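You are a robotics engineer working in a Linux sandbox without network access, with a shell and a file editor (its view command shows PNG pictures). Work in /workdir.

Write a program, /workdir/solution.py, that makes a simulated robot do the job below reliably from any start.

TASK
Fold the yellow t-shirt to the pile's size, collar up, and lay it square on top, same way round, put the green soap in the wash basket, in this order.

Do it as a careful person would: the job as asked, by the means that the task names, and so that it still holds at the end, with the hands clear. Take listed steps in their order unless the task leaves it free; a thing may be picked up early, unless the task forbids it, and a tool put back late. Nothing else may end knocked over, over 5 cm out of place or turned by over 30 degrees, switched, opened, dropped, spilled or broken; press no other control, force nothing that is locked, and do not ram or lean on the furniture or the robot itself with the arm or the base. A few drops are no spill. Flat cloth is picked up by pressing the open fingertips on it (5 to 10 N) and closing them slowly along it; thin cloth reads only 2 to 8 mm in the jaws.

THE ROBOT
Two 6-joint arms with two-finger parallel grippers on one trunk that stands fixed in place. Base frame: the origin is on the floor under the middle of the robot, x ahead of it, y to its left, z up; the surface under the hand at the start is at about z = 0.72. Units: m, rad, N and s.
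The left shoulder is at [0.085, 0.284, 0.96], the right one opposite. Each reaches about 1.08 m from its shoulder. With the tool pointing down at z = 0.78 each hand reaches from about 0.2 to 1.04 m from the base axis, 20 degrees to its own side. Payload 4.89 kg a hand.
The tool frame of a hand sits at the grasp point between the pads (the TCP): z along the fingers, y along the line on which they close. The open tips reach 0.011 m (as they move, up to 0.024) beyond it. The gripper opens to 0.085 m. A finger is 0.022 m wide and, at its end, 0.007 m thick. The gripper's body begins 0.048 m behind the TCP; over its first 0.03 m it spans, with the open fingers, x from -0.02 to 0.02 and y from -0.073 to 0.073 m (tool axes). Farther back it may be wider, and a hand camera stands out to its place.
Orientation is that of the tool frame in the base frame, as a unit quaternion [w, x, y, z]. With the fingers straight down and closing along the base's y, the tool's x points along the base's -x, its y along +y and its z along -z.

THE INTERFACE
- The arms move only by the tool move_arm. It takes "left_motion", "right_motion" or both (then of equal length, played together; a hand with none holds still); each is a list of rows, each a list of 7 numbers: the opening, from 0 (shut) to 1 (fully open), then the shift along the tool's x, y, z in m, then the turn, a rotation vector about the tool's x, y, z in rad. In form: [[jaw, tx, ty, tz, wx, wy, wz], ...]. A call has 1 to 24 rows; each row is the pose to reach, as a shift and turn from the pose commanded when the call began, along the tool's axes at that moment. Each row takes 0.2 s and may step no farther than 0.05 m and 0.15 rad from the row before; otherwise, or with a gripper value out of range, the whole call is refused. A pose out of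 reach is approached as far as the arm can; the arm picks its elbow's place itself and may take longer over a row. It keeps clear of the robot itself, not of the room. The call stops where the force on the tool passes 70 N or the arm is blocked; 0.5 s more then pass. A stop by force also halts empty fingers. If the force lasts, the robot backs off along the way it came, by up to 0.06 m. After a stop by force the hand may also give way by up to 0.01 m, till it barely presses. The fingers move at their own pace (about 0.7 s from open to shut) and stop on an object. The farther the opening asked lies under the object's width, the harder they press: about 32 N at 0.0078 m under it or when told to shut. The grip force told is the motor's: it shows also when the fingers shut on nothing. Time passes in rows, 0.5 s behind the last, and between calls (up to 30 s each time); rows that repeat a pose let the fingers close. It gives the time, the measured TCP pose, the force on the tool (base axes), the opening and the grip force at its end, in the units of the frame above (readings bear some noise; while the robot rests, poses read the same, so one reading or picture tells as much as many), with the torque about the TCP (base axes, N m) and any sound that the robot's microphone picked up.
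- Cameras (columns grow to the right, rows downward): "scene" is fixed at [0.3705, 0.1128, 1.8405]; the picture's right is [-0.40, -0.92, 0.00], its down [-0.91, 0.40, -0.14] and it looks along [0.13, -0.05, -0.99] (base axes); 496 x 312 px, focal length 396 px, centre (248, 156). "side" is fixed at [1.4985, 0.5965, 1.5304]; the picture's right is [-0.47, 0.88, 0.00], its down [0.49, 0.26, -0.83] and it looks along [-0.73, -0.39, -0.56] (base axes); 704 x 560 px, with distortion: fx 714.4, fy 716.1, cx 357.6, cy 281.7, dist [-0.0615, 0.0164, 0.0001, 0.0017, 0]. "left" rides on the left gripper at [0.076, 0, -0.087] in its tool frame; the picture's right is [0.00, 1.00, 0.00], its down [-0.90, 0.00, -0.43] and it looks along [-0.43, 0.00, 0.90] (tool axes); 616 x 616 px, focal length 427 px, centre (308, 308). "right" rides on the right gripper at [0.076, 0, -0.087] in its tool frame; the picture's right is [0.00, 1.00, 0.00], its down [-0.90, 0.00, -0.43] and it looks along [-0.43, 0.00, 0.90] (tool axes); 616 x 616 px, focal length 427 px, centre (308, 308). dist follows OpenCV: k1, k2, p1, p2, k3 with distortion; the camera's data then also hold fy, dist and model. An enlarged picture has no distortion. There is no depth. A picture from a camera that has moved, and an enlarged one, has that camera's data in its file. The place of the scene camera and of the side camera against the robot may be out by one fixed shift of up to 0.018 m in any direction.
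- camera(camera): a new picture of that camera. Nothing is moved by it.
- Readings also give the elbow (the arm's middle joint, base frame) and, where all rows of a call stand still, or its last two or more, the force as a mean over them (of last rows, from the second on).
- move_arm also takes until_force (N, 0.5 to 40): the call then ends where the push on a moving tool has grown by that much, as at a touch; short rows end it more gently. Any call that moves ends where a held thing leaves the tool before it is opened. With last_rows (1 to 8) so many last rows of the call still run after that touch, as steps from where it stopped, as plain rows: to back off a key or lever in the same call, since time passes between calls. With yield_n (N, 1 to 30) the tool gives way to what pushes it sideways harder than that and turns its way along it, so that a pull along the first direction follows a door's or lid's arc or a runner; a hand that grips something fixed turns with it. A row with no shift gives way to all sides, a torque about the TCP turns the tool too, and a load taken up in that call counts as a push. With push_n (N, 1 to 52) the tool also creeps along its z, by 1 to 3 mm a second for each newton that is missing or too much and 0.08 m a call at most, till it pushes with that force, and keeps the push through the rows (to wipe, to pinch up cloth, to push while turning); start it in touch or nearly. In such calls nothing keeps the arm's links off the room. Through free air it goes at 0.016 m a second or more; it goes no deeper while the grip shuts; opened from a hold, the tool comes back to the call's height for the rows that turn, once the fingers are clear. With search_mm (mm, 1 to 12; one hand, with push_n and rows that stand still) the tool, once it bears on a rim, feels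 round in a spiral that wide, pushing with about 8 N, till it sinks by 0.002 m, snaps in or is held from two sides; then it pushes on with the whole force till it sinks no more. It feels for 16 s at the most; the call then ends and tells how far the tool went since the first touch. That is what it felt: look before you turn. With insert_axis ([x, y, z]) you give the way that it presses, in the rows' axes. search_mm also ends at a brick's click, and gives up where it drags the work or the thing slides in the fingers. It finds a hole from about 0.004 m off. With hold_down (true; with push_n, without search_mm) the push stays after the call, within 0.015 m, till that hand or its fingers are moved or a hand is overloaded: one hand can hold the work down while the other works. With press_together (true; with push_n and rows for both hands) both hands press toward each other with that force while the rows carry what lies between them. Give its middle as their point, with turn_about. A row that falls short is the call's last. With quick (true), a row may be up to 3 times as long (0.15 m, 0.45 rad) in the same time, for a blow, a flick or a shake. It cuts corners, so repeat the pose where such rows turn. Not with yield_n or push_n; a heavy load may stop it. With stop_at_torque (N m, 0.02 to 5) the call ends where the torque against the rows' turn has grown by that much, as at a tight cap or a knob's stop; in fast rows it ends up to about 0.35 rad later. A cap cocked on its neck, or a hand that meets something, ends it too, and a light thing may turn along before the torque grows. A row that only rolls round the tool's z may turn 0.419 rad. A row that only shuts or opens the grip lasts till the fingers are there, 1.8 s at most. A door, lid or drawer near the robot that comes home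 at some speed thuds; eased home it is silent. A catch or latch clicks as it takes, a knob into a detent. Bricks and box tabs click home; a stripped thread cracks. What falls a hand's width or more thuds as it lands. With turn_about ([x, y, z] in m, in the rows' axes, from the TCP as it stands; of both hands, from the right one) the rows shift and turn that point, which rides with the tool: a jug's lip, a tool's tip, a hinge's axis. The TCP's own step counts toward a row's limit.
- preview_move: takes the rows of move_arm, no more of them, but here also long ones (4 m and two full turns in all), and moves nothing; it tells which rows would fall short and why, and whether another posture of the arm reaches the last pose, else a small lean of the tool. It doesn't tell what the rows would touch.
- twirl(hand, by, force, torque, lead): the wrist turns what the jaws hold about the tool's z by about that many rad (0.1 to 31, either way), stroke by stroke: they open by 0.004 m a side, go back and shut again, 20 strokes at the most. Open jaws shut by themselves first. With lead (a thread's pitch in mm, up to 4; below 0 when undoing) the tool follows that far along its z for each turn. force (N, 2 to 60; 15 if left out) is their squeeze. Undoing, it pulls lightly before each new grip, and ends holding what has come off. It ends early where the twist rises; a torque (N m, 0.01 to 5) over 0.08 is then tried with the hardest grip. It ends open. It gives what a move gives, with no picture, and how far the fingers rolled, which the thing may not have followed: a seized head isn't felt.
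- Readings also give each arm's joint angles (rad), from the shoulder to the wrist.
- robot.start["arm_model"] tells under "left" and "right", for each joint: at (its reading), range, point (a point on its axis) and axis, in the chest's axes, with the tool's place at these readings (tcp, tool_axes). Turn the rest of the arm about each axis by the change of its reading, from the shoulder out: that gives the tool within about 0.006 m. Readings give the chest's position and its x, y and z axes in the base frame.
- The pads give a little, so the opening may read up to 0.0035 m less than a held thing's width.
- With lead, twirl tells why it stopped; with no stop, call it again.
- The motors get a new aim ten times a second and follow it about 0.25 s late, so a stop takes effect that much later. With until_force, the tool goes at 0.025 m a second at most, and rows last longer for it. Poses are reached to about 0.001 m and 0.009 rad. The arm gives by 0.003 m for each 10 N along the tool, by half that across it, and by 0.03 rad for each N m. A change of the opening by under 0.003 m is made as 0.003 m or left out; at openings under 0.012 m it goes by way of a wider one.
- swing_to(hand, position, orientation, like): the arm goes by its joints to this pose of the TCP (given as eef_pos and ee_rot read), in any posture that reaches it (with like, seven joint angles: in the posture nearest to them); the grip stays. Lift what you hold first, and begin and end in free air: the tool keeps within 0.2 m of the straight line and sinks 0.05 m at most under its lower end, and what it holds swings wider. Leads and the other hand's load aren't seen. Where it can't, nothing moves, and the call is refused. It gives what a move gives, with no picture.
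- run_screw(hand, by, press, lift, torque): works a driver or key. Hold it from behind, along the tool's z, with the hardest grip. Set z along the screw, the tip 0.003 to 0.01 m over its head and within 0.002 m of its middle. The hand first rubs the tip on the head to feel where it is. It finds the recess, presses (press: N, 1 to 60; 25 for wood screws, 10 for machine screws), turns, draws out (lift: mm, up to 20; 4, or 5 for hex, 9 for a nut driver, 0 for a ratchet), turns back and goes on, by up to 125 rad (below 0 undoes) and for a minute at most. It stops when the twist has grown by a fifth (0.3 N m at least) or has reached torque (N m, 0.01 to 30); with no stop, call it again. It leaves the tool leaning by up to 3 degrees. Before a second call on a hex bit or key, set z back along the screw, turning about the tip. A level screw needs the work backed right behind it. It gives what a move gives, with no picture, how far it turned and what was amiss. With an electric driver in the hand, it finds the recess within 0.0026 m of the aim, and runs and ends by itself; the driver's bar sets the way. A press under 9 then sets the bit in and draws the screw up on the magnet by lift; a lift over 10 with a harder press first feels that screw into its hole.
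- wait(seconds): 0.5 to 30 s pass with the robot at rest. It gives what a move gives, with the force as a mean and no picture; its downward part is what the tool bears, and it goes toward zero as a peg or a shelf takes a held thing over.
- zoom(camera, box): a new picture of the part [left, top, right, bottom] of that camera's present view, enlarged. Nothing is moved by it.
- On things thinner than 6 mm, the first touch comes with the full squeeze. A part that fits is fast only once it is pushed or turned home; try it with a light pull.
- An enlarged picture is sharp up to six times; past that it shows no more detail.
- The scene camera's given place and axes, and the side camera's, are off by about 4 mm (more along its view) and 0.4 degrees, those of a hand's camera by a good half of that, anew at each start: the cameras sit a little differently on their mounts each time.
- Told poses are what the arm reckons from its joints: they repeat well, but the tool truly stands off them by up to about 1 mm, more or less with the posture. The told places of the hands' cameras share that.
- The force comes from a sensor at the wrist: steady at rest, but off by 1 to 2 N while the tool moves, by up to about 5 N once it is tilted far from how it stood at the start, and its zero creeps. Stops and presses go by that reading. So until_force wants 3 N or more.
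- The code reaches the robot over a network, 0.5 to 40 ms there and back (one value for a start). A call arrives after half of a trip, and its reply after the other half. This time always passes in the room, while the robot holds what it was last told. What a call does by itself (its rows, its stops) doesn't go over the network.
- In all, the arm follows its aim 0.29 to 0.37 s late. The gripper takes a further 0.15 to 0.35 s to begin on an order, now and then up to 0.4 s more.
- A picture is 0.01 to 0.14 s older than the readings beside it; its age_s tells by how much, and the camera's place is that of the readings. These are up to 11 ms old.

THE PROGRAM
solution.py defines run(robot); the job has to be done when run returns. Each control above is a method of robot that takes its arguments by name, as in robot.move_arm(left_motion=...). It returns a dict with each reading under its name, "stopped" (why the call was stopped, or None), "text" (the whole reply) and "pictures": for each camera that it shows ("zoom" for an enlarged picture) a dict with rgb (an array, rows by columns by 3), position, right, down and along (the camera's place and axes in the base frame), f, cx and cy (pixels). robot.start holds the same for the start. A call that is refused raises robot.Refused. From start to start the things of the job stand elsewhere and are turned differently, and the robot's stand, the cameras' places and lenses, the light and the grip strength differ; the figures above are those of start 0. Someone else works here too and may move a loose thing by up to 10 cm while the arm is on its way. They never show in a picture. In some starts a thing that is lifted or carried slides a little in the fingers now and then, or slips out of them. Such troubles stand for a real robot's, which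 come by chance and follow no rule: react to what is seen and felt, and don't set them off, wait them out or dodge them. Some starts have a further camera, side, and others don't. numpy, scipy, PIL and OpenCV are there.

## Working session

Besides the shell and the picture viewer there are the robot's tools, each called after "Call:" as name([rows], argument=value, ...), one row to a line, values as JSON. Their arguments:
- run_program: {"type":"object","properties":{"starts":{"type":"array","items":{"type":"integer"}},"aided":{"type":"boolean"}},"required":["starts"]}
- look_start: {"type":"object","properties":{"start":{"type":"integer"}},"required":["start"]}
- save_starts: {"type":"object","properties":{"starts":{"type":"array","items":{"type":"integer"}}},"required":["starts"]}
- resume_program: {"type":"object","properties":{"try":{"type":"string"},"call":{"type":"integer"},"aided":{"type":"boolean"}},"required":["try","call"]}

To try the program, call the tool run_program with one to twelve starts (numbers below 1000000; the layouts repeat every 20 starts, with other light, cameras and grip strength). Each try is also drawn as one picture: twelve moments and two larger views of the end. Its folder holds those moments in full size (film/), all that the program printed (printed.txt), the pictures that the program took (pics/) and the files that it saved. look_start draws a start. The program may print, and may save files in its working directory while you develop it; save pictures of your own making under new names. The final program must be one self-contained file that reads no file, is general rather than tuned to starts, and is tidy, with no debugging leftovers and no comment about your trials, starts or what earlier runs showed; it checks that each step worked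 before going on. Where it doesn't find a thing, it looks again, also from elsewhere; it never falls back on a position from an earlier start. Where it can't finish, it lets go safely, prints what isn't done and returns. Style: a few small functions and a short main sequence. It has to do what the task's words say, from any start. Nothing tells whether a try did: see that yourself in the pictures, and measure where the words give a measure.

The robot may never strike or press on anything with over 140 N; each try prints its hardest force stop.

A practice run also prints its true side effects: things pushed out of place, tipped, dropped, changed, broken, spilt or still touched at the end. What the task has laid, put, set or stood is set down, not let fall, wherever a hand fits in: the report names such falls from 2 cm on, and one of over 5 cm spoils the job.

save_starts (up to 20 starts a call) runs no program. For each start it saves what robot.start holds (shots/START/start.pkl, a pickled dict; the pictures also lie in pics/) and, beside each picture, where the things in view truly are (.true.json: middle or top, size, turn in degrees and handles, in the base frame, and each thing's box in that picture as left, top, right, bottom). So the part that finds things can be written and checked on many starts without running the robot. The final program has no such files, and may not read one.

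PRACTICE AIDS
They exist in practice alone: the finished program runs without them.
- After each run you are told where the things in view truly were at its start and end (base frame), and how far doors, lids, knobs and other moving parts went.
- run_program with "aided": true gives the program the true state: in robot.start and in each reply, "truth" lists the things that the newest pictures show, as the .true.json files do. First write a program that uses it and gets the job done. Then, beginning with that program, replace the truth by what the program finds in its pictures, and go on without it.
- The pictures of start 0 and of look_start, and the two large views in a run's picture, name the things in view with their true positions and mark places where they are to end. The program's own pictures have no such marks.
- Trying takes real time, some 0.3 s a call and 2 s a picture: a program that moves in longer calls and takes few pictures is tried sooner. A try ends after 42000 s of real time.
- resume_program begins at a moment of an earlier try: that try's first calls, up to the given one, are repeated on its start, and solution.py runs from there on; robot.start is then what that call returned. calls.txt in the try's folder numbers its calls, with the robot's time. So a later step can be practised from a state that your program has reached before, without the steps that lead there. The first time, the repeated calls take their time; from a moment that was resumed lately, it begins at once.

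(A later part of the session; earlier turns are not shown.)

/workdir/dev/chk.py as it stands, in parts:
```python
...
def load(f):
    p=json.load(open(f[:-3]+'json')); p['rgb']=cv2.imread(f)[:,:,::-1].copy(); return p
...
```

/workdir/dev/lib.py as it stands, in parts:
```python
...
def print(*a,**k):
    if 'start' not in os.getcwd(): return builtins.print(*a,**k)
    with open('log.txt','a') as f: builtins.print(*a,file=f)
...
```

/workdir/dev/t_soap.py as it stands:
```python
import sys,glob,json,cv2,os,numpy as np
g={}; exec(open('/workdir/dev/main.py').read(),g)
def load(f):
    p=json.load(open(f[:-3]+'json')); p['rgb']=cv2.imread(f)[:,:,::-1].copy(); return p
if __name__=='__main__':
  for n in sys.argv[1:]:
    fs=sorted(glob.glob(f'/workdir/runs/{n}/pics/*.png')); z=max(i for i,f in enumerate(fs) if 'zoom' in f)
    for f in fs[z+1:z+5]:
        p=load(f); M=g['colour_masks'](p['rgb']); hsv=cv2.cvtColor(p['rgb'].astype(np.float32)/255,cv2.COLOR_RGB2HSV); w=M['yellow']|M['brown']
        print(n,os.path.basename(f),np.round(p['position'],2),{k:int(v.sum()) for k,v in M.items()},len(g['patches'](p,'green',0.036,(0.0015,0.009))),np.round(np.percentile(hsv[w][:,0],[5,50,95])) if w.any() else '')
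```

```bash
cd /workdir; ls; ls dev; cat dev/main.py
```

```text
__pycache__
dev
pics
runs
shots
solution.py
start0
chk.py
col.py
dry5.py
e1.py
e2.py
e3.py
e4.py
e5.py
endv.py
fake.py
fake2.py
first.json
geo.py
hang.py
k2.py
k3.py
k4.py
k5.py
kin.py
lib.py
log.py
m_scene0.png
m_scene1.png
m_side0.png
m_side1.png
main.py
main_008.py
main_011.py
main_012.py
main_013.py
main_016.py
meas.py
mo.py
mont.py
o1.py
s1.py
s2.py
strip.py
sum.py
t_all.py
t_hue.py
t_soap.py
t_stat.py
t_stress.py
tr.py
v.png
v1.png
v1.py
v2.png
"""Fold the yellow t-shirt onto its pile, then put the green soap in the wash basket.

The shirt lies face up, so every fold goes under: two hands pinch the fold line, lift it until
the part beyond hangs free, and lay it back. The last fold is laid straight onto the pile.
"""
import re
from collections import namedtuple

import cv2
import numpy as np
from scipy.spatial import cKDTree
from scipy.spatial.transform import Rotation
from scipy.stats import theilslopes

HANDS = ('left', 'right')
SIDE = {'left': 1, 'right': -1}
OTHER = {'left': 'right', 'right': 'left'}
TABLE = 0.72          # height of the table top
OPEN = 0.085          # widest opening of the jaws
TIPS = 0.024          # how far the nearly shut fingers reach beyond the TCP
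CAMERA = np.array([0.076, 0.0, -0.087])   # a hand camera's place in the tool frame
SHEET = 0.0016        # what one pinched sheet of cloth reads in the jaws
SIDE_PINCH = 0.045    # opening from which a side fold is pinched up
SIDE_PRESS = 8.0      # and the force on the fingertips meanwhile
HALF_PINCH = 0.06     # the same for the fold across the strip
HALF_PRESS = 10.0
HALF_APART = 0.046    # each hand's distance from the middle of the strip at that fold
HALF_LEAN = 0.14      # and its outward lean, which keeps the wrists apart
SPRING = 0.021        # how much wider the side folds become as they relax
TAPER = 0.95          # the strip narrows to the hem, so that the hem half stays hidden under the other
SOAP_HEIGHT = 0.036
BASKET_HEIGHT = 0.06
LEEWAY = 0.05         # room kept under the carried soap, which may slide down in the fingers
VIEWPOINTS = [(0.52, 0.0), (0.45, -0.4), (0.75, -0.35), (0.62, 0.4), (0.75, 0.0), (0.35, 0.3)]

Pose = namedtuple('Pose', 'position rotation')
Shirt = namedtuple('Shirt', 'frame outline')
Pile = namedtuple('Pile', 'frame length width height')
Box = namedtuple('Box', 'frame length width')


class Unfinished(Exception):
    """A step could not be done."""


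class Frame:
    """Axes on the table: u along a thing, v to its left, z up from the table top."""

    def __init__(self, origin=(0.0, 0.0), yaw=0.0):
        self.origin, self.yaw = np.array(origin, float), yaw
        self.axes = np.array([[np.cos(yaw), np.sin(yaw)], [-np.sin(yaw), np.cos(yaw)]])

    def base(self, points):
        return self.origin + np.asarray(points) @ self.axes

    def local(self, points):
        return (np.asarray(points) - self.origin) @ self.axes.T

    def pose(self, u, v, z, turn=0.0, lean=(0.0, 0.0)):
        """Fingertips at (u, v, z), closing along v but for `turn`; the hand leans to +u and +v."""
        rotation = (Rotation.from_euler('z', self.yaw) * Rotation.from_rotvec([-lean[1], lean[0], 0])
                    * Rotation.from_euler('yz', [np.pi, turn]))
        return Pose(np.append(self.base([u, v]), TABLE + z) - rotation.apply([0, 0, TIPS]), rotation)


def drawn_back(pose, distance):
    return Pose(pose.position - pose.rotation.apply([0, 0, distance]), pose.rotation)


# ---------------------------------------------------------------- moving

class Arms:
    """Moves the hands through waypoints, each a dict from hand to pose."""

    def __init__(self, robot):
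        self.robot, self.state = robot, robot.start
        self.jaw = {hand: OPEN for hand in HANDS}

    def pose(self, hand):
        return Pose(np.array(self.state[hand + '_eef_pos']),
                    Rotation.from_quat(np.roll(self.state[hand + '_ee_rot'], -1)))

    def tips(self, hand):
        """How high the fingertips of an upright hand are above the table."""
        return self.pose(hand).position[2] - TIPS - TABLE

    def holds(self, hand, thickness=SHEET / 2):
        return self.state[hand + '_opening'] > thickness

    def motion(self, track):
        """The rows that take the hands from where they are along `track`."""
        rows = {}
        for hand in track[0]:
            position, rotation = self.pose(hand)
            back = rotation.inv()
            rows[hand + '_motion'] = [
                [self.jaw[hand] / OPEN, *back.apply(point[hand].position - position).tolist(),
                 *(back * point[hand].rotation).as_rotvec().tolist()] for point in track]
        return rows

    def reaches(self, *waypoints):
        return 'fall short' not in self.robot.preview_move(**self.motion(waypoints))['text']

    def next_rows(self, waypoints, step):
        """Up to one call's worth of even steps, and the waypoints that are left after them."""
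        here, track = {hand: self.pose(hand) for hand in waypoints[0]}, []
        for index, goal in enumerate(waypoints):
            shift = {h: goal[h].position - here[h].position for h in here}
            turn = {h: (here[h].rotation.inv() * goal[h].rotation).as_rotvec() for h in here}
            count = 1 + int(max(max(np.linalg.norm(shift[h]) / step, np.linalg.norm(turn[h]) / 0.14)
                                for h in here))
            for share in np.arange(1, count + 1) / count:
                if len(track) == 24:
                    return track, waypoints[index:]
                track.append({h: Pose(here[h].position + share * shift[h],
                                      here[h].rotation * Rotation.from_rotvec(share * turn[h]))
                              for h in here})
            here = goal
        return track, ()

    def play(self, rows, as_motion, **options):
        """Plays rows, and returns why they were stopped; what only shifts in the jaws is no reason."""
        for _ in range(8):
            self.state = self.robot.move_arm(**as_motion(rows), **options)
            stopped = self.state['stopped']
            slip = re.search(r'row (\d+) \((\w+) hand\): the held thing left', stopped or '')
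            if slip:
                self.state = self.robot.wait(seconds=1)
            if not (slip and self.holds(slip[2])):
                break
            rows = rows[int(slip[1]) - 1:]
        return stopped

    def try_move(self, *waypoints, step=0.048, jaw=None, **options):
        """Moves, and returns why the robot stopped early, if it did."""
        if jaw is not None:
            self.jaw.update(dict.fromkeys(waypoints[0], jaw))
        for _ in range(12):
            track, waypoints = self.next_rows(waypoints, step)
            stopped = self.play(track, self.motion, **options)
            if stopped or not waypoints:
                return stopped
        return 'the arm does not get there'

    def move(self, *waypoints, **options):
        stopped = self.try_move(*waypoints, **options)
        if stopped:
            raise Unfinished(stopped)

    def lower(self, hands, height=0.0):
        """Goes straight down until the hands or what they hold touch something."""
        down = [0, 0, min(map(self.tips, hands)) - height]
        goal = {hand: Pose(self.pose(hand).position - down, self.pose(hand).rotation) for hand in hands}
        return self.try_move(goal, step=0.002, until_force=4)

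    def grip(self, hands, openings, **options):
        """Takes the jaws through these openings while the hands stay where they are."""
        self.play([[float(opening) / OPEN, 0, 0, 0, 0, 0, 0] for opening in openings],
                  lambda rows: {hand + '_motion': rows for hand in hands}, **options)
        self.jaw.update(dict.fromkeys(hands, float(openings[-1])))


def aside(hand):
    """A place on the hand's own side, out of the other's way and view."""
    return Frame().pose(0.5, 0.45 * SIDE[hand], 0.3)


# ---------------------------------------------------------------- seeing

def colour_masks(rgb):
    """Masks of the yellow cloth, the brown basket and what is green."""
    hsv = cv2.cvtColor(cv2.GaussianBlur(rgb, (3, 3), 0).astype(np.float32) / 255, cv2.COLOR_RGB2HSV)
    hue, saturation, value = np.moveaxis(hsv, -1, 0)
    cloth = (hue > 37) & (hue < 70) & (saturation > 0.6) & (value > 0.35)
    true_hues = hue[cloth & (value < 0.96)]     # overexposure shifts the hue
    divide = np.clip(np.median(true_hues) - 9, 32, 42) if cloth.sum() > 3000 and true_hues.size else 42
    return {'yellow': (hue > divide) & (hue < 72) & (saturation > 0.42) & (value > 0.12),
            'brown': (hue > 5) & (hue <= divide) & (saturation > 0.3) & (value > 0.08),
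            'green': (hue > 90) & (hue < 170) & (saturation > 0.25) & (value > 0.15)}


def on_plane(picture, pixels, height):
    """Where the rays through these pixels meet the level `height` above the table."""
    x, y = ((pixels + 0.5 - [picture['cx'], picture['cy']]) / picture['f']).T
    rays = np.outer(x, picture['right']) + np.outer(y, picture['down']) + picture['along']
    eye = np.array(picture['position'])
    return eye[:2] + rays[:, :2] * ((TABLE + height - eye[2]) / rays[:, 2:])


def in_full_view(picture, pixels):
    """Whether a contour keeps clear of the picture's border and of the open fingers."""
    rows, columns = picture['rgb'].shape[:2]
    x, y = ((pixels - [picture['cx'], picture['cy']]) / picture['f']).T
    return (pixels.min() > 1 and (pixels < [columns - 2, rows - 2]).all()
            and not ((y > 0.16) & (np.abs(x) > 0.31)).any())


def patches(picture, colour, height, area):
    """(outline on the table, whether it is seen whole) of each patch whose area is in range."""
    masks = colour_masks(picture['rgb'])
    mask = cv2.morphologyEx(masks[colour].astype(np.uint8), cv2.MORPH_OPEN, np.ones((3, 3), np.uint8))
    mask = cv2.morphologyEx(mask, cv2.MORPH_CLOSE, np.ones((5, 5), np.uint8))       # bridges seams
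    found = []
    for contour in cv2.findContours(mask, cv2.RETR_EXTERNAL, cv2.CHAIN_APPROX_NONE)[0]:
        pixels = contour[:, 0]
        outline, whole = on_plane(picture, pixels, height), in_full_view(picture, pixels)
        if not area[0] * (1 if whole else 0.4) < cv2.contourArea(outline.astype(np.float32)) < area[1]:
            continue
        around = cv2.drawContours(np.zeros_like(mask), [contour], -1, 1, 31) > mask
        if colour == 'yellow' or masks['yellow'][around].mean() < 0.6:     # else it is a print on a shirt
            found.append((outline, whole))
    return found


def view_pose(spot, height):
    """A pose whose camera has `spot` in the middle of its free field, from `height` above it."""
    back = 0.0 if height < 0.5 else 0.2
    rotation = Frame().pose(0, 0, 0, lean=(0.21 - 0.85 * np.arctan2(back, height), 0)).rotation
    return Pose(np.array([spot[0] - back, spot[1], TABLE + height]) - rotation.apply(CAMERA), rotation)


def look(arms, spot, height):
    """A picture from above `spot`, taken by the hand on that side."""
    hand = 'left' if spot[1] > -0.13 else 'right'
    spot = np.array(spot, float)
    for _ in range(8):
        if arms.reaches({hand: view_pose(spot, height), OTHER[hand]: aside(OTHER[hand])}):
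            break
        spot += 0.15 * (np.array([0.55, 0.3 * SIDE[hand]]) - spot)
    arms.move({hand: view_pose(spot, height), OTHER[hand]: aside(OTHER[hand])}, jaw=OPEN)
    return arms.robot.camera(camera=hand)['pictures'][hand]


def find(arms, name, guess, colour, top, area, distance):
    """The outline of a thing, looked for at `guess`, and elsewhere if it is not there."""
    for spot in [guess] + sorted(VIEWPOINTS, key=lambda point: np.linalg.norm(np.subtract(point, guess))):
        for _ in range(3):
            found = patches(look(arms, spot, top + distance), colour, top, area)
            if not found:
                break
            outline, whole = min(found, key=lambda patch: np.linalg.norm(middle(patch[0]) - spot))
            if whole and np.linalg.norm(middle(outline) - spot) < 0.15 * distance:
                return outline
            spot = middle(outline)
    raise Unfinished(f'the {name} was not found')


def middle(outline):
    return (outline.min(axis=0) + outline.max(axis=0)) / 2


def span(points, u):
    """The right and left edge of an outline at `u`."""
    v = points[np.abs(points[:, 0] - u) < 0.006, 1]
    return np.array([v.min(), v.max()])


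def fit_box(outline):
    """The smallest rectangle round an outline; its u runs along it, away from the robot."""
    corners = cv2.boxPoints(cv2.minAreaRect(outline.astype(np.float32))).astype(float)
    short, long = sorted((corners[1] - corners[0], corners[2] - corners[1]), key=np.linalg.norm)
    yaw = (np.arctan2(long[1], long[0]) + np.pi / 2) % np.pi - np.pi / 2
    return Box(Frame(corners.mean(axis=0), yaw), np.linalg.norm(long), np.linalg.norm(short))


def fit_shirt(outline, yaw=0.0):
    """A symmetric outline in its own frame: u runs up its middle line from the near end."""
    frame = Frame(middle(outline), yaw)
    for _ in range(4):
        points = frame.local(outline)
        u = np.arange(points[:, 0].min() + 0.035, points[:, 0].max() - 0.05, 0.005)
        v = np.array([span(points, at).mean() for at in u])
        slope = theilslopes(v, u)[0]
        frame = Frame(frame.base([0, np.median(v - slope * u)]), frame.yaw + np.arctan(slope))
    points = frame.local(outline)
    near_end = np.median(points[(np.abs(points[:, 1]) < 0.07) & (points[:, 0] < 0), 0])
    frame = Frame(frame.base([near_end, 0]), frame.yaw)
    return Shirt(frame, frame.local(outline))


def follow(frame, template, outline):
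    """The frame in which `template` lies on `outline`, and the share of it that does."""
    tree = cKDTree(outline)
    for reach in np.geomspace(0.06, 0.005, 40):
        distance, nearest = tree.query(frame.base(template))
        close = distance <= max(reach, np.median(distance))
        ours, theirs = template[close], outline[nearest[close]]
        moments = (ours - ours.mean(axis=0)).T @ (theirs - theirs.mean(axis=0))
        yaw = np.arctan2(moments[0, 1] - moments[1, 0], np.trace(moments))
        frame = Frame(theirs.mean(axis=0) - Frame(yaw=yaw).base(ours.mean(axis=0)), yaw)
    return frame, np.mean(distance < 0.01)


def find_cloth(arms, guess):
    return find(arms, 't-shirt', guess, 'yellow', 0.006, (0.06, 0.25), 0.55)


def find_shirt(arms):
    """The shirt as it lies flat, from a view in which its outline comes out symmetric."""
    spot = VIEWPOINTS[0]
    for shift in ((0, 0), (0.05, 0.04), (0, -0.06), (-0.05, 0.04)):
        shirt = fit_shirt(find_cloth(arms, np.add(spot, shift)))
        if np.mean(cKDTree(shirt.outline).query(shirt.outline * [1, -1])[0] < 0.01) > 0.9:
            return shirt
        spot = shirt.frame.base(middle(shirt.outline))
    raise Unfinished('the t-shirt was not seen lying flat')


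def find_pile(arms, guess, height):
    outline = find(arms, 'pile', guess, 'yellow', height - 0.012, (0.028, 0.075), 0.42)
    frame, points = fit_shirt(outline, fit_box(outline).frame.yaw)
    length, width = np.ptp(points, axis=0)
    return Pile(Frame(frame.base([middle(points)[0], 0]), frame.yaw), length, width, height)


def measure_pile(arms):
    """Finds the pile, feels how high it is, and measures it at that height."""
    pile = find_pile(arms, VIEWPOINTS[1], 0.04)
    for _ in range(3):
        frame = pile.frame
        arms.move({'right': frame.pose(0, 0, 0.16)}, {'right': frame.pose(0, 0, 0.075)}, jaw=0.03)
        felt = arms.lower(['right'], 0.005)
        height = arms.tips('right') if felt else pile.height
        arms.move({'right': frame.pose(0, 0, 0.16)})
        pile = find_pile(arms, frame.origin, height)
        if felt and np.linalg.norm(pile.frame.origin - frame.origin) < 0.03:
            return pile
    raise Unfinished('the top of the pile was not felt')


# ---------------------------------------------------------------- folding

def pinch(arms, poses, opening, force):
    """Presses the open fingertips on the cloth and draws them together, until each hand holds."""
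    for attempt in range(4):
        arms.move({hand: drawn_back(pose, 0.004) for hand, pose in poses.items()}, jaw=opening)
        arms.grip(poses, [opening] * 6, push_n=force)
        arms.grip(poses, np.arange(opening - 0.0036, 0.0125, -0.0036), push_n=force)
        arms.grip(poses, [0.0])
        enough = SHEET * (1.7 if attempt < 2 else 0.7)
        poses = {hand: pose for hand, pose in poses.items() if not arms.holds(hand, enough)}
        if not poses:
            return
        arms.grip(poses, [opening])
        arms.move({hand: drawn_back(pose, 0.012) for hand, pose in poses.items()})
        opening, force = min(opening + 0.007, OPEN), force + 1.5
    raise Unfinished('the cloth could not be pinched up')


def let_go(arms, opening=0.035):
    arms.grip(HANDS, [opening])
    arms.move({hand: drawn_back(arms.pose(hand), 0.05) for hand in HANDS}, step=0.03)


def lifting_way(shirt, side, line):
    """The (v, z, tilt) through which a pinched side is lifted until its sleeve hangs free."""
    lift = shirt.outline[:, 1].max() - line + 0.03 - SIDE_PINCH / 2
    if side > 0:
        return [(line - lift - 0.01, lift, 0.3)]
    radius = 2 * line - SIDE_PINCH / 2      # it swings up about the left fold, which has to stay down
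    lift = min(lift, radius + 0.01)
    return [((radius - 0.005) * np.cos(0.7) - line, (radius - 0.005) * np.sin(0.7), 0.15),
            (max(line - lift - 0.01, 0.01 - line), lift, 0.3)]


def fold_side(arms, shirt, side, line):
    """Folds under what lies beyond `line` on the left (side 1) or right (-1) of the shirt."""
    far, near = HANDS[::side]
    beside = shirt.outline[np.abs(side * shirt.outline[:, 1] - line - SIDE_PINCH / 2) < 0.004]
    along = {far: beside[:, 0].max() - 0.018, near: 0.028}

    def hands(v, z, tilt=0.0):
        return {far: shirt.frame.pose(along[far], side * v, z, lean=(0, side * tilt)),
                near: shirt.frame.pose(along[near], side * v * TAPER, z * TAPER,
                                       lean=(0.4 * tilt, 0.7 * side * tilt))}

    apart = {hand: shirt.frame.pose(along[hand], side * line + 0.14 * SIDE[hand], 0.18) for hand in HANDS}
    arms.move(apart, hands(line, 0.07), hands(line, 0.025), jaw=SIDE_PINCH)
    pinch(arms, hands(line, 0.004), SIDE_PINCH, SIDE_PRESS)
    lifting = [hands(*point) for point in lifting_way(shirt, side, line)]
    laid = hands(line + 0.01 + 0.005 * side, 0.016, 0.6)
    if arms.try_move(hands(line - 0.01, 0.025), *lifting, lifting[-1], laid, step=0.027):
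        arms.move(laid, step=0.027)
    let_go(arms)
    arms.move(hands(line, 0.12), apart)


def fold_sides(arms, shirt, width):
    """Folds both sides under, and returns the strip that is left."""
    frame, outline = shirt
    line = (width - SPRING) / 2 + 0.005
    for side in (1, -1):
        template = outline[side * outline[:, 1] < 0.03]
        for _ in range(3):
            fold_side(arms, Shirt(frame, shirt.outline), side, line)
            seen = find_cloth(arms, frame.base([middle(outline)[0], 0]))
            frame, fit = follow(frame, template, seen)
            outline = frame.local(seen)
            if fit < 0.85:
                raise Unfinished('the shirt no longer lies flat')
            if (side * outline[:, 1]).max() < line + 0.045:
                break
        else:
            raise Unfinished('a side of the shirt would not fold under')
    return fit_shirt(seen, frame.yaw)


def pair(frame, u, z, lean=0.0, left_lean=HALF_LEAN, apart=HALF_APART):
    """Both hands side by side across a strip, closing along it, their cameras outward."""
    return {'left': frame.pose(u, apart, z, -np.pi / 2, (lean, left_lean)),
            'right': frame.pose(u, -apart, z, np.pi / 2, (lean, -HALF_LEAN))}


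def first_in_reach(arms, before, choices):
    """The first of these waypoints that the arms reach by way of `before`."""
    for choice in choices:
        if arms.reaches(*before, choice):
            return choice
    raise Unfinished('the pile is out of reach')


def carry_cloth(arms, *waypoints, step=0.035):
    arms.move(*waypoints, step=step)
    if not all(map(arms.holds, HANDS)):
        raise Unfinished('the shirt slipped out of the fingers')


def fold_onto_pile(arms, strip, pile):
    """Lifts the strip by its middle and lays it, the hem half under, on the pile."""
    upper = pile.length + 0.004
    u = strip.outline[:, 0].max() - upper
    fold = Frame(strip.frame.base([u, span(strip.outline, u).mean()]), strip.frame.yaw)
    hanging = upper - HALF_PINCH / 2
    high = pile.height + hanging + 0.03
    end = -pile.length / 2 + HALF_PINCH / 2 - 0.005
    start = end + hanging + 0.025

    arms.move(pair(fold, 0, 0.18, apart=0.14), pair(fold, 0, 0.08), pair(fold, 0, 0.035), jaw=HALF_PINCH)
    lifted = pair(fold, 0, high)
    above = first_in_reach(arms, [lifted], (pair(pile.frame, start, high, -0.4, out)
                                            for out in (HALF_LEAN, 0.3, 0.5, 0.7)))
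    leans = [(lean, out) for lean in (-0.4, -0.1, 0.2, 0.4, 0.6, 0.8) for out in (HALF_LEAN, 0.4)]
    lean = next((lean for lean in leans if arms.reaches(
        lifted, above, pair(pile.frame, end - 0.025, pile.height + 0.02, *lean))), leans[-1])
    touching = {hand: Pose(pose.position - [0, 0, 0.03], pose.rotation) for hand, pose in above.items()}

    pinch(arms, pair(fold, 0, 0.01), HALF_PINCH, HALF_PRESS)
    carry_cloth(arms, pair(fold, 0, 0.03), lifted)
    carry_cloth(arms, above)
    arms.move(touching, pair(pile.frame, end, pile.height + 0.02, *lean), step=0.025)
    let_go(arms, 0.04)
    arms.move(above)


def check_stack(arms, pile):
    """Prints it if the folded shirt does not lie square on the pile."""
    outline = find(arms, 'pile', pile.frame.origin, 'yellow', pile.height + 0.015, (0.028, 0.12), 0.42)
    over = (np.abs(pile.frame.local(outline)).max(axis=0) - [pile.length / 2, pile.width / 2]).max()
    if over > 0.02:
        print(f'Not done well: the folded shirt stands {100 * over:.1f} cm over the edge of the pile.')


# ---------------------------------------------------------------- the soap

def find_soap(arms, guess):
    return fit_box(find(arms, 'soap', guess, 'green', SOAP_HEIGHT, (0.0015, 0.009), 0.27))


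def find_basket(arms, guess):
    return fit_box(find(arms, 'wash basket', guess, 'brown', BASKET_HEIGHT, (0.035, 0.1), 0.42))


def lies_in(basket, soap):
    return (np.abs(basket.frame.local(soap.frame.origin)) < [basket.length / 2, basket.width / 2]).all()


def direction(start, goal):
    return (goal - start) / max(np.linalg.norm(goal - start), 0.001)


def hover_over(arms, hand, soap):
    """Brings the open fingers just over the soap; False if it is no longer there."""
    arms.move(*({hand: soap.frame.pose(0, 0, z), OTHER[hand]: aside(OTHER[hand])} for z in (0.14, 0.09)),
              jaw=min(soap.width + 0.022, OPEN))
    arms.try_move({hand: soap.frame.pose(0, 0, 0.05)}, until_force=6)
    found = patches(arms.robot.camera(camera=hand)['pictures'][hand], 'green', SOAP_HEIGHT, (0.0015, 0.012))
    return any(np.linalg.norm(middle(outline) - soap.frame.origin) < 0.02 for outline, _ in found)


def grasp(arms, hand, soap):
    """Takes the soap across its width; False if the fingers do not get round it."""
    opening = arms.jaw[hand]
    arms.try_move({hand: soap.frame.pose(0, 0, 0.005)}, until_force=6)
    if arms.tips(hand) < SOAP_HEIGHT / 2:
        arms.grip([hand], [0.0])
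        if arms.holds(hand, soap.width / 2):
            return True
        arms.grip([hand], [opening])
    return False


def draw_clear(arms, hand, soap, way):
    """Slides the soap by its top that way, out from what kept the fingers from it."""
    arms.move({hand: soap.frame.pose(0, 0, 0.1)})
    arms.move({hand: soap.frame.pose(0, 0, 0.07)}, jaw=0.02)
    if arms.lower([hand], SOAP_HEIGHT / 2):
        position, rotation = arms.pose(hand)
        arms.try_move({hand: Pose(position + [*(0.05 * way), 0], rotation)}, step=0.008, push_n=5)


def set_down(arms, hand, soap, via, spot, height):
    """Carries the soap low to `via`, on to `spot` at `height`, and sets it down.

    False if it slipped out on the way, or came down on a rim and was taken back to `via`.
    """
    via, spot = Frame(via, soap.frame.yaw), Frame(spot, soap.frame.yaw)
    route = [(soap.frame, LEEWAY), (via, LEEWAY), (via, height), (spot, height)]
    carried = not arms.try_move(*({hand: place.pose(0, 0, z)} for place, z in route), step=0.035)
    if arms.holds(hand):
        arms.lower([hand])
    if arms.holds(hand) and arms.tips(hand) > BASKET_HEIGHT - 0.005:
        carried = False
        arms.try_move({hand: spot.pose(0, 0, height)}, {hand: via.pose(0, 0, height)}, step=0.035)
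        arms.lower([hand])
    carried = carried and arms.holds(hand)
    arms.grip([hand], [min(soap.width + 0.022, OPEN)])
    return carried


def move_soap(arms, hand, soap, basket, pile, relay):
    """One go at the soap under the open fingers; True if it was set down in the basket."""
    here, goal = soap.frame.origin, basket.frame.origin
    if not grasp(arms, hand, soap):
        obstacle = min(goal, pile.frame.origin, key=lambda point: np.linalg.norm(point - here))
        way = direction(here, goal) if lies_in(basket, soap) else direction(obstacle, here)
        draw_clear(arms, hand, soap, way)
    elif hand == 'left':
        before_rim = goal + direction(goal, here) * min(np.linalg.norm(goal - here), 0.27)
        return set_down(arms, hand, soap, before_rim, goal, BASKET_HEIGHT + LEEWAY + 0.01)
    else:
        u, v = pile.frame.local(here)
        past_pile = pile.frame.base([max(u, pile.length / 2 + 0.09), v])
        set_down(arms, hand, soap, past_pile, relay, LEEWAY)
    return False


def put_soap_in_basket(arms, pile, relay):
    """The left hand sets the soap in the basket; what it cannot reach, the right brings to `relay`."""
    here, goal, set_in = VIEWPOINTS[2], VIEWPOINTS[3], False
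    for _ in range(10):
        basket, soap = find_basket(arms, goal), find_soap(arms, here)
        here, goal = soap.frame.origin, basket.frame.origin
        if set_in and lies_in(basket, soap):
            return
        left_reaches = here[1] > -0.13 and arms.reaches({'left': soap.frame.pose(0, 0, 0.005)})
        hand = 'left' if left_reaches else 'right'
        if hover_over(arms, hand, soap):
            set_in = move_soap(arms, hand, soap, basket, pile, relay)
        here = arms.pose(hand).position[:2]
        arms.move({hand: drawn_back(arms.pose(hand), 0.12)})
    raise Unfinished('the soap could not be carried to the basket')


# ---------------------------------------------------------------- the job

def let_go_safely(arms):
    """Lowers what is held until it touches, opens the hands and takes them away."""
    holding = [hand for hand in HANDS if arms.jaw[hand] == 0.0 and arms.holds(hand)]
    if holding:
        arms.lower(holding, 0.01)
    arms.grip(HANDS, [OPEN])
    arms.try_move({hand: drawn_back(arms.pose(hand), 0.1) for hand in HANDS})
    arms.try_move({hand: aside(hand) for hand in HANDS})


def run(robot):
    arms = Arms(robot)
    to_do = ['folding the t-shirt onto the pile', 'putting the soap in the wash basket']
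    try:
        pile = measure_pile(arms)
        shirt = find_shirt(arms)
        strip = fold_sides(arms, shirt, pile.width)
        pile = find_pile(arms, pile.frame.origin, pile.height)
        fold_onto_pile(arms, strip, pile)
        check_stack(arms, pile)
        to_do.pop(0)
        put_soap_in_basket(arms, pile, np.array([0.7, shirt.frame.origin[1]]))
        arms.move({hand: aside(hand) for hand in HANDS})
    except (Unfinished, robot.Refused) as reason:
        print(f'Not done: {" and ".join(to_do)} ({reason}).')
        let_go_safely(arms)
```

```bash
cd /workdir; cat dev/t_stress.py; echo ------; cat dev/t_all.py; echo -----; diff dev/main_016.py dev/main.py; nproc
```

```text
# flat-shirt fit on all saved first pictures, also with added exposure and colour cast
import sys,glob,cv2,json,numpy as np,os
from multiprocessing import Pool
from scipy.spatial import cKDTree
sys.path.insert(0,'/workdir/dev'); import kin
V={}
for k in sys.argv[1:]: V[k]={}; exec(open(f'/workdir/dev/{k}.py').read(),V[k])
C={'as is':(1,1,1),'x1.3':(1.3,1.3,1.3),'x1.6':(1.6,1.6,1.6),'x0.55':(.55,.55,.55),'warm':(1.06,1,.92),'cold':(.94,1,1.08),'warm x1.3':(1.38,1.3,1.2),'cold x1.3':(1.22,1.3,1.4)}
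def job(f):
    cv2.setNumThreads(1); n=int(f.split('start')[1].split('/')[0]); F,G,T=kin.layout(n%20); p=json.load(open(f[:-3]+'json')); rgb=cv2.imread(f)[:,:,::-1]; out={}
    for c,gain in C.items():
        p['rgb']=np.clip(rgb*np.array(gain),0,255).astype(np.uint8)
        for k,g in V.items():
            o=[o for o,w in g['patches'](p,'yellow',0.006,(0.06,0.25)) if w]
            if not o: out[c,k]=('none',n,0,0); continue
            S,P=g['fit_shirt'](max(o,key=len)); sym=np.mean(cKDTree(P).query(P*[1,-1])[0]<0.01)
            e=max(np.linalg.norm(S.base([u,0])-np.array(F(u,0,0))[:2]) for u in(0,0.43)); e=max(e,abs(P[:,1].max()-0.256)-0.004)
            out[c,k]=('ok' if e<0.012 and sym>0.9 else 'caught' if sym<=0.9 else 'WRONG',n,e,sym)
    return out
R=Pool(6).map(job,json.load(open('/workdir/dev/first.json')))
for key in R[0]:
    L=[r[key] for r in R]; ok=[x for x in L if x[0]=='ok']
    print(key,'ok',len(ok),'err mean %.1f max %.1f minsym %.2f'%(1e3*np.mean([x[2] for x in ok]),1e3*max(x[2] for x in ok),min(x[3] for x in ok)),[(x[0],x[1],round(1e3*x[2]),round(float(x[3]),2)) for x in L if x[0]!='ok'][:6])
------
# regression: old and new masks must give the same patches on the saved pictures; no print may pass as soap
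import sys; sys.path.insert(0,'/workdir/dev')
import glob,os,numpy as np,kin,cv2
from t_soap import load,g
old={}; exec(open('/workdir/dev/main_008.py').read(),old)
n=0; worst=0
for d in sorted(glob.glob('/workdir/runs/00[789]_start*')):
    F,G,T=kin.layout(int(d.split('start')[1])%20)
    for f in sorted(glob.glob(d+'/pics/*t.png')):
        if '000_' in f: continue
        p=load(f); n+=1
        for c,h,a in(('yellow',0.02,(0.028,0.25)),('brown',0.06,(0.035,0.1)),('green',0.036,(0.0015,0.012))):
            A=[o for o,w in old['patches'](p,c,h,a) if w]; B=[o for o,w in g['patches'](p,c,h,a) if w]
            if len(A)!=len(B): print(f[14:],c,len(A),len(B),[(np.round(g['middle'](o),2),round(cv2.contourArea(o.astype('f4')),4)) for o in A+B])
            else:
                for x,y in zip(A,B):
                    e=max(np.abs(x.min(0)-y.min(0)).max(),np.abs(x.max(0)-y.max(0)).max())
                    if e>0.004: print(f[14:],c,'differs',round(e,3))
print(n)
-----
29c29
< SPRING = 0.018        # how much wider the side folds become as they relax
---
> SPRING = 0.021        # how much wider the side folds become as they relax
175c175,176
<     divide = np.clip(np.median(hue[cloth]) - 9, 32, 42) if cloth.sum() > 3000 else 42
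---
>     true_hues = hue[cloth & (value < 0.96)]     # overexposure shifts the hue
>     divide = np.clip(np.median(true_hues) - 9, 32, 42) if cloth.sum() > 3000 and true_hues.size else 42
200a202
>     mask = cv2.morphologyEx(mask, cv2.MORPH_CLOSE, np.ones((5, 5), np.uint8))       # bridges seams
295a298,308
> def find_shirt(arms):
>     """The shirt as it lies flat, from a view in which its outline comes out symmetric."""
>     spot = VIEWPOINTS[0]
>     for shift in ((0, 0), (0.05, 0.04), (0, -0.06), (-0.05, 0.04)):
>         shirt = fit_shirt(find_cloth(arms, np.add(spot, shift)))
>         if np.mean(cKDTree(shirt.outline).query(shirt.outline * [1, -1])[0] < 0.01) > 0.9:
>             return shirt
>         spot = shirt.frame.base(middle(shirt.outline))
>     raise Unfinished('the t-shirt was not seen lying flat')
> 
> 
568c581
<         shirt = fit_shirt(find_cloth(arms, VIEWPOINTS[0]))
---
>         shirt = find_shirt(arms)
2
```

```bash
cd /workdir; cat > dev/t_b.py <<'E'
import sys,json,cv2,numpy as np
V={}
for k in ('main_016','main'): V[k]={}; exec(open(f'/workdir/dev/{k}.py').read(),V[k])
for f in json.load(open('/workdir/dev/first.json')):
    n=int(f.split('start')[1].split('/')[0])
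    if n not in (1034,4004,6004,7007): continue
    p=json.load(open(f[:-3]+'json')); p['rgb']=cv2.imread(f)[:,:,::-1].copy()
    m=V['main']['colour_masks'](p['rgb'])['yellow'].astype(np.uint8)
    m=cv2.morphologyEx(m,cv2.MORPH_OPEN,np.ones((3,3),np.uint8))
    for name,mm in (('open',m),('close',cv2.morphologyEx(m,cv2.MORPH_CLOSE,np.ones((5,5),np.uint8))),('close0',cv2.morphologyEx(m,cv2.MORPH_CLOSE,np.ones((5,5),np.uint8),borderValue=0))):
        c=max(cv2.findContours(mm,cv2.RETR_EXTERNAL,cv2.CHAIN_APPROX_NONE)[0],key=cv2.contourArea)[:,0]
        print(n,name,p['rgb'].shape,c.min(0),c.max(0),V['main']['in_full_view'](p,c))
E
python dev/t_b.py
```

```text
1034 open (616, 616, 3) [183   2] [536 346] True
1034 close (616, 616, 3) [183   0] [536 346] False
1034 close0 (616, 616, 3) [183   2] [536 346] True
4004 open (616, 616, 3) [157   2] [510 347] True
4004 close (616, 616, 3) [157   0] [510 347] False
4004 close0 (616, 616, 3) [157   2] [510 347] True
6004 open (616, 616, 3) [161   2] [515 347] True
6004 close (616, 616, 3) [161   0] [515 347] False
6004 close0 (616, 616, 3) [161   2] [515 347] True
7007 open (616, 616, 3) [130   2] [485 348] True
7007 close (616, 616, 3) [130   0] [485 348] False
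7007 close0 (616, 616, 3) [130   2] [485 348] True
```

```bash
cd /workdir; sed -e "s/main_008.py/main_016.py/" -e "s#00\[789\]_start#01[267]_start#" dev/t_all.py > dev/t_all2.py; head -12 dev/t_soap.py; time python dev/t_all2.py 2>&1 | tail -50
```

```text
import sys,glob,json,cv2,os,numpy as np
g={}; exec(open('/workdir/dev/main.py').read(),g)
def load(f):
    p=json.load(open(f[:-3]+'json')); p['rgb']=cv2.imread(f)[:,:,::-1].copy(); return p
if __name__=='__main__':
  for n in sys.argv[1:]:
    fs=sorted(glob.glob(f'/workdir/runs/{n}/pics/*.png')); z=max(i for i,f in enumerate(fs) if 'zoom' in f)
    for f in fs[z+1:z+5]:
        p=load(f); M=g['colour_masks'](p['rgb']); hsv=cv2.cvtColor(p['rgb'].astype(np.float32)/255,cv2.COLOR_RGB2HSV); w=M['yellow']|M['brown']
        print(n,os.path.basename(f),np.round(p['position'],2),{k:int(v.sum()) for k,v in M.items()},len(g['patches'](p,'green',0.036,(0.0015,0.009))),np.round(np.percentile(hsv[w][:,0],[5,50,95])) if w.any() else '')
012_start5017/pics/088_left.png brown 1 0 [(array([0.59, 0.34]), 0.0608)]
012_start5018/pics/014_left.png green differs 0.031
012_start5018/pics/030_left.png green 1 0 [(array([ 1.09, -0.14]), 0.0044)]
012_start5018/pics/046_left.png green 1 0 [(array([ 1.09, -0.1 ]), 0.0029)]
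012_start5021/pics/017_left.png green 1 2 [(array([ 0.64, -0.31]), 0.0057), (array([ 1.05, -0.19]), 0.0029), (array([ 0.64, -0.31]), 0.0057)]
012_start5021/pics/020_left.png green 1 2 [(array([ 0.64, -0.31]), 0.0056), (array([ 1.01, -0.21]), 0.0017), (array([ 0.64, -0.31]), 0.0056)]
012_start5021/pics/036_left.png green 1 3 [(array([ 0.64, -0.31]), 0.0056), (array([ 1.03, -0.15]), 0.0021), (array([ 1.01, -0.21]), 0.0026), (array([ 0.64, -0.31]), 0.0056)]
012_start5021/pics/053_left.png green differs 0.063
016_start7007/pics/003_right.png green 1 2 [(array([ 0.7 , -0.35]), 0.0055), (array([ 0.88, -0.41]), 0.0042), (array([ 0.7 , -0.35]), 0.0055)]
016_start7007/pics/017_left.png green differs 0.018
016_start7007/pics/021_left.png yellow 1 0 [(array([ 0.44, -0.07]), 0.1492)]
016_start7007/pics/021_left.png green differs 0.054
016_start7007/pics/037_left.png green 1 0 [(array([ 0.88, -0.05]), 0.0023)]
016_start7007/pics/053_left.png green differs 0.108
016_start7007/pics/091_left.png brown 1 0 [(array([0.54, 0.33]), 0.0624)]
016_start7012/pics/072_right.png green differs 0.065
016_start7013/pics/017_left.png green 0 1 [(array([1.02, 0.02]), 0.0059)]
016_start7013/pics/021_left.png green 1 3 [(array([ 0.72, -0.41]), 0.0056), (array([ 1.02, -0.23]), 0.0015), (array([ 1.02, -0.03]), 0.0036), (array([ 0.72, -0.41]), 0.0056)]
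016_start7013/pics/053_left.png green 3 1 [(array([ 1.02, -0.06]), 0.0026), (array([ 1.02, -0.19]), 0.0024), (array([ 0.72, -0.4 ]), 0.0058), (array([ 0.72, -0.4 ]), 0.0058)]
016_start7019/pics/018_left.png green 2 0 [(array([ 1.34, -0.24]), 0.0036), (array([ 1.12, -0.17]), 0.0036)]
016_start7019/pics/021_left.png green 3 1 [(array([ 1.35, -0.24]), 0.0039), (array([ 1.12, -0.19]), 0.0027), (array([ 0.72, -0.39]), 0.0054), (array([ 0.72, -0.39]), 0.0054)]
016_start7019/pics/038_left.png green differs 0.278
016_start7019/pics/038_left.png green differs 0.113
016_start7019/pics/054_left.png green 3 1 [(array([ 1.35, -0.24]), 0.0045), (array([ 1.1 , -0.16]), 0.0033), (array([ 0.72, -0.39]), 0.0054), (array([ 0.72, -0.39]), 0.0054)]
017_start8005/pics/017_left.png green 1 0 [(array([ 1.02, -0.06]), 0.0017)]
017_start8005/pics/021_left.png green 0 1 [(array([ 1.03, -0.06]), 0.0047)]
017_start8014/pics/021_left.png green 0 1 [(array([0.92, 0.16]), 0.002)]
017_start8014/pics/038_left.png green 0 1 [(array([0.92, 0.15]), 0.0022)]
017_start8014/pics/054_left.png green 0 1 [(array([0.92, 0.16]), 0.0016)]
017_start8018/pics/030_left.png green 0 1 [(array([ 1.08, -0.14]), 0.0053)]
017_start8018/pics/046_left.png green 0 1 [(array([ 1.11, -0.12]), 0.0037)]
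017_start8027/pics/021_left.png yellow differs 0.089
017_start8027/pics/037_left.png yellow differs 0.014
017_start8027/pics/053_left.png yellow differs 0.017
017_start8040/pics/017_left.png green 1 2 [(array([ 0.65, -0.28]), 0.006), (array([0.93, 0.08]), 0.0019), (array([ 0.65, -0.28]), 0.006)]
017_start8040/pics/080_left.png brown 1 0 [(array([0.59, 0.43]), 0.0614)]
699
real	0m48.206s
user	0m40.225s
sys	0m9.911s
```

```bash
cd /workdir; awk 'length>110' dev/main.py; python -m pyflakes dev/main.py 2>&1 | head; time SRC=dev/main.py python dev/fake2.py 0 2 7 11 2>&1 | grep -v w3 | tail -30
```

```text
python3.13: No module named pyflakes
layout 0
  t=133 calls 66 soap [0.59 0.43 0.74]
layout 2
  t=133 calls 64 soap [0.64 0.38 0.74]
layout 7
  t=135 calls 68 soap [0.54 0.33 0.74]
layout 11
  t=136 calls 66 soap [0.69 0.38 0.74]
real	0m15.827s
user	0m15.640s
sys	0m0.294s
```

```bash
cd /workdir; cat > dev/t_g.py <<'E'
import sys; sys.path.insert(0,'/workdir/dev')
import cv2,numpy as np
from t_soap import load,g
fs=['016_start7013/pics/053_left.png','016_start7012/pics/072_right.png','016_start7007/pics/003_right.png','016_start7019/pics/038_left.png','012_start5017/pics/088_left.png','017_start8040/pics/080_left.png']
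T=[]
for f in fs:
    p=load('/workdir/runs/'+f); M=g['colour_masks'](p['rgb']); im=p['rgb'].copy()
    for c,col in (('green',(255,0,255)),('brown',(0,0,255))):
        m=cv2.morphologyEx(M[c].astype(np.uint8),cv2.MORPH_OPEN,np.ones((3,3),np.uint8)); m=cv2.morphologyEx(m,cv2.MORPH_CLOSE,np.ones((5,5),np.uint8))
        cv2.drawContours(im,cv2.findContours(m,cv2.RETR_EXTERNAL,cv2.CHAIN_APPROX_NONE)[0],-1,col,1)
    cv2.putText(im,f,(5,600),0,0.6,(255,0,0),2); T.append(im)
cv2.imwrite('dev/v.png',np.vstack([np.hstack(T[:3]),np.hstack(T[3:])])[:,:,::-1])
E
python dev/t_g.py
```

```text
(no output)
```

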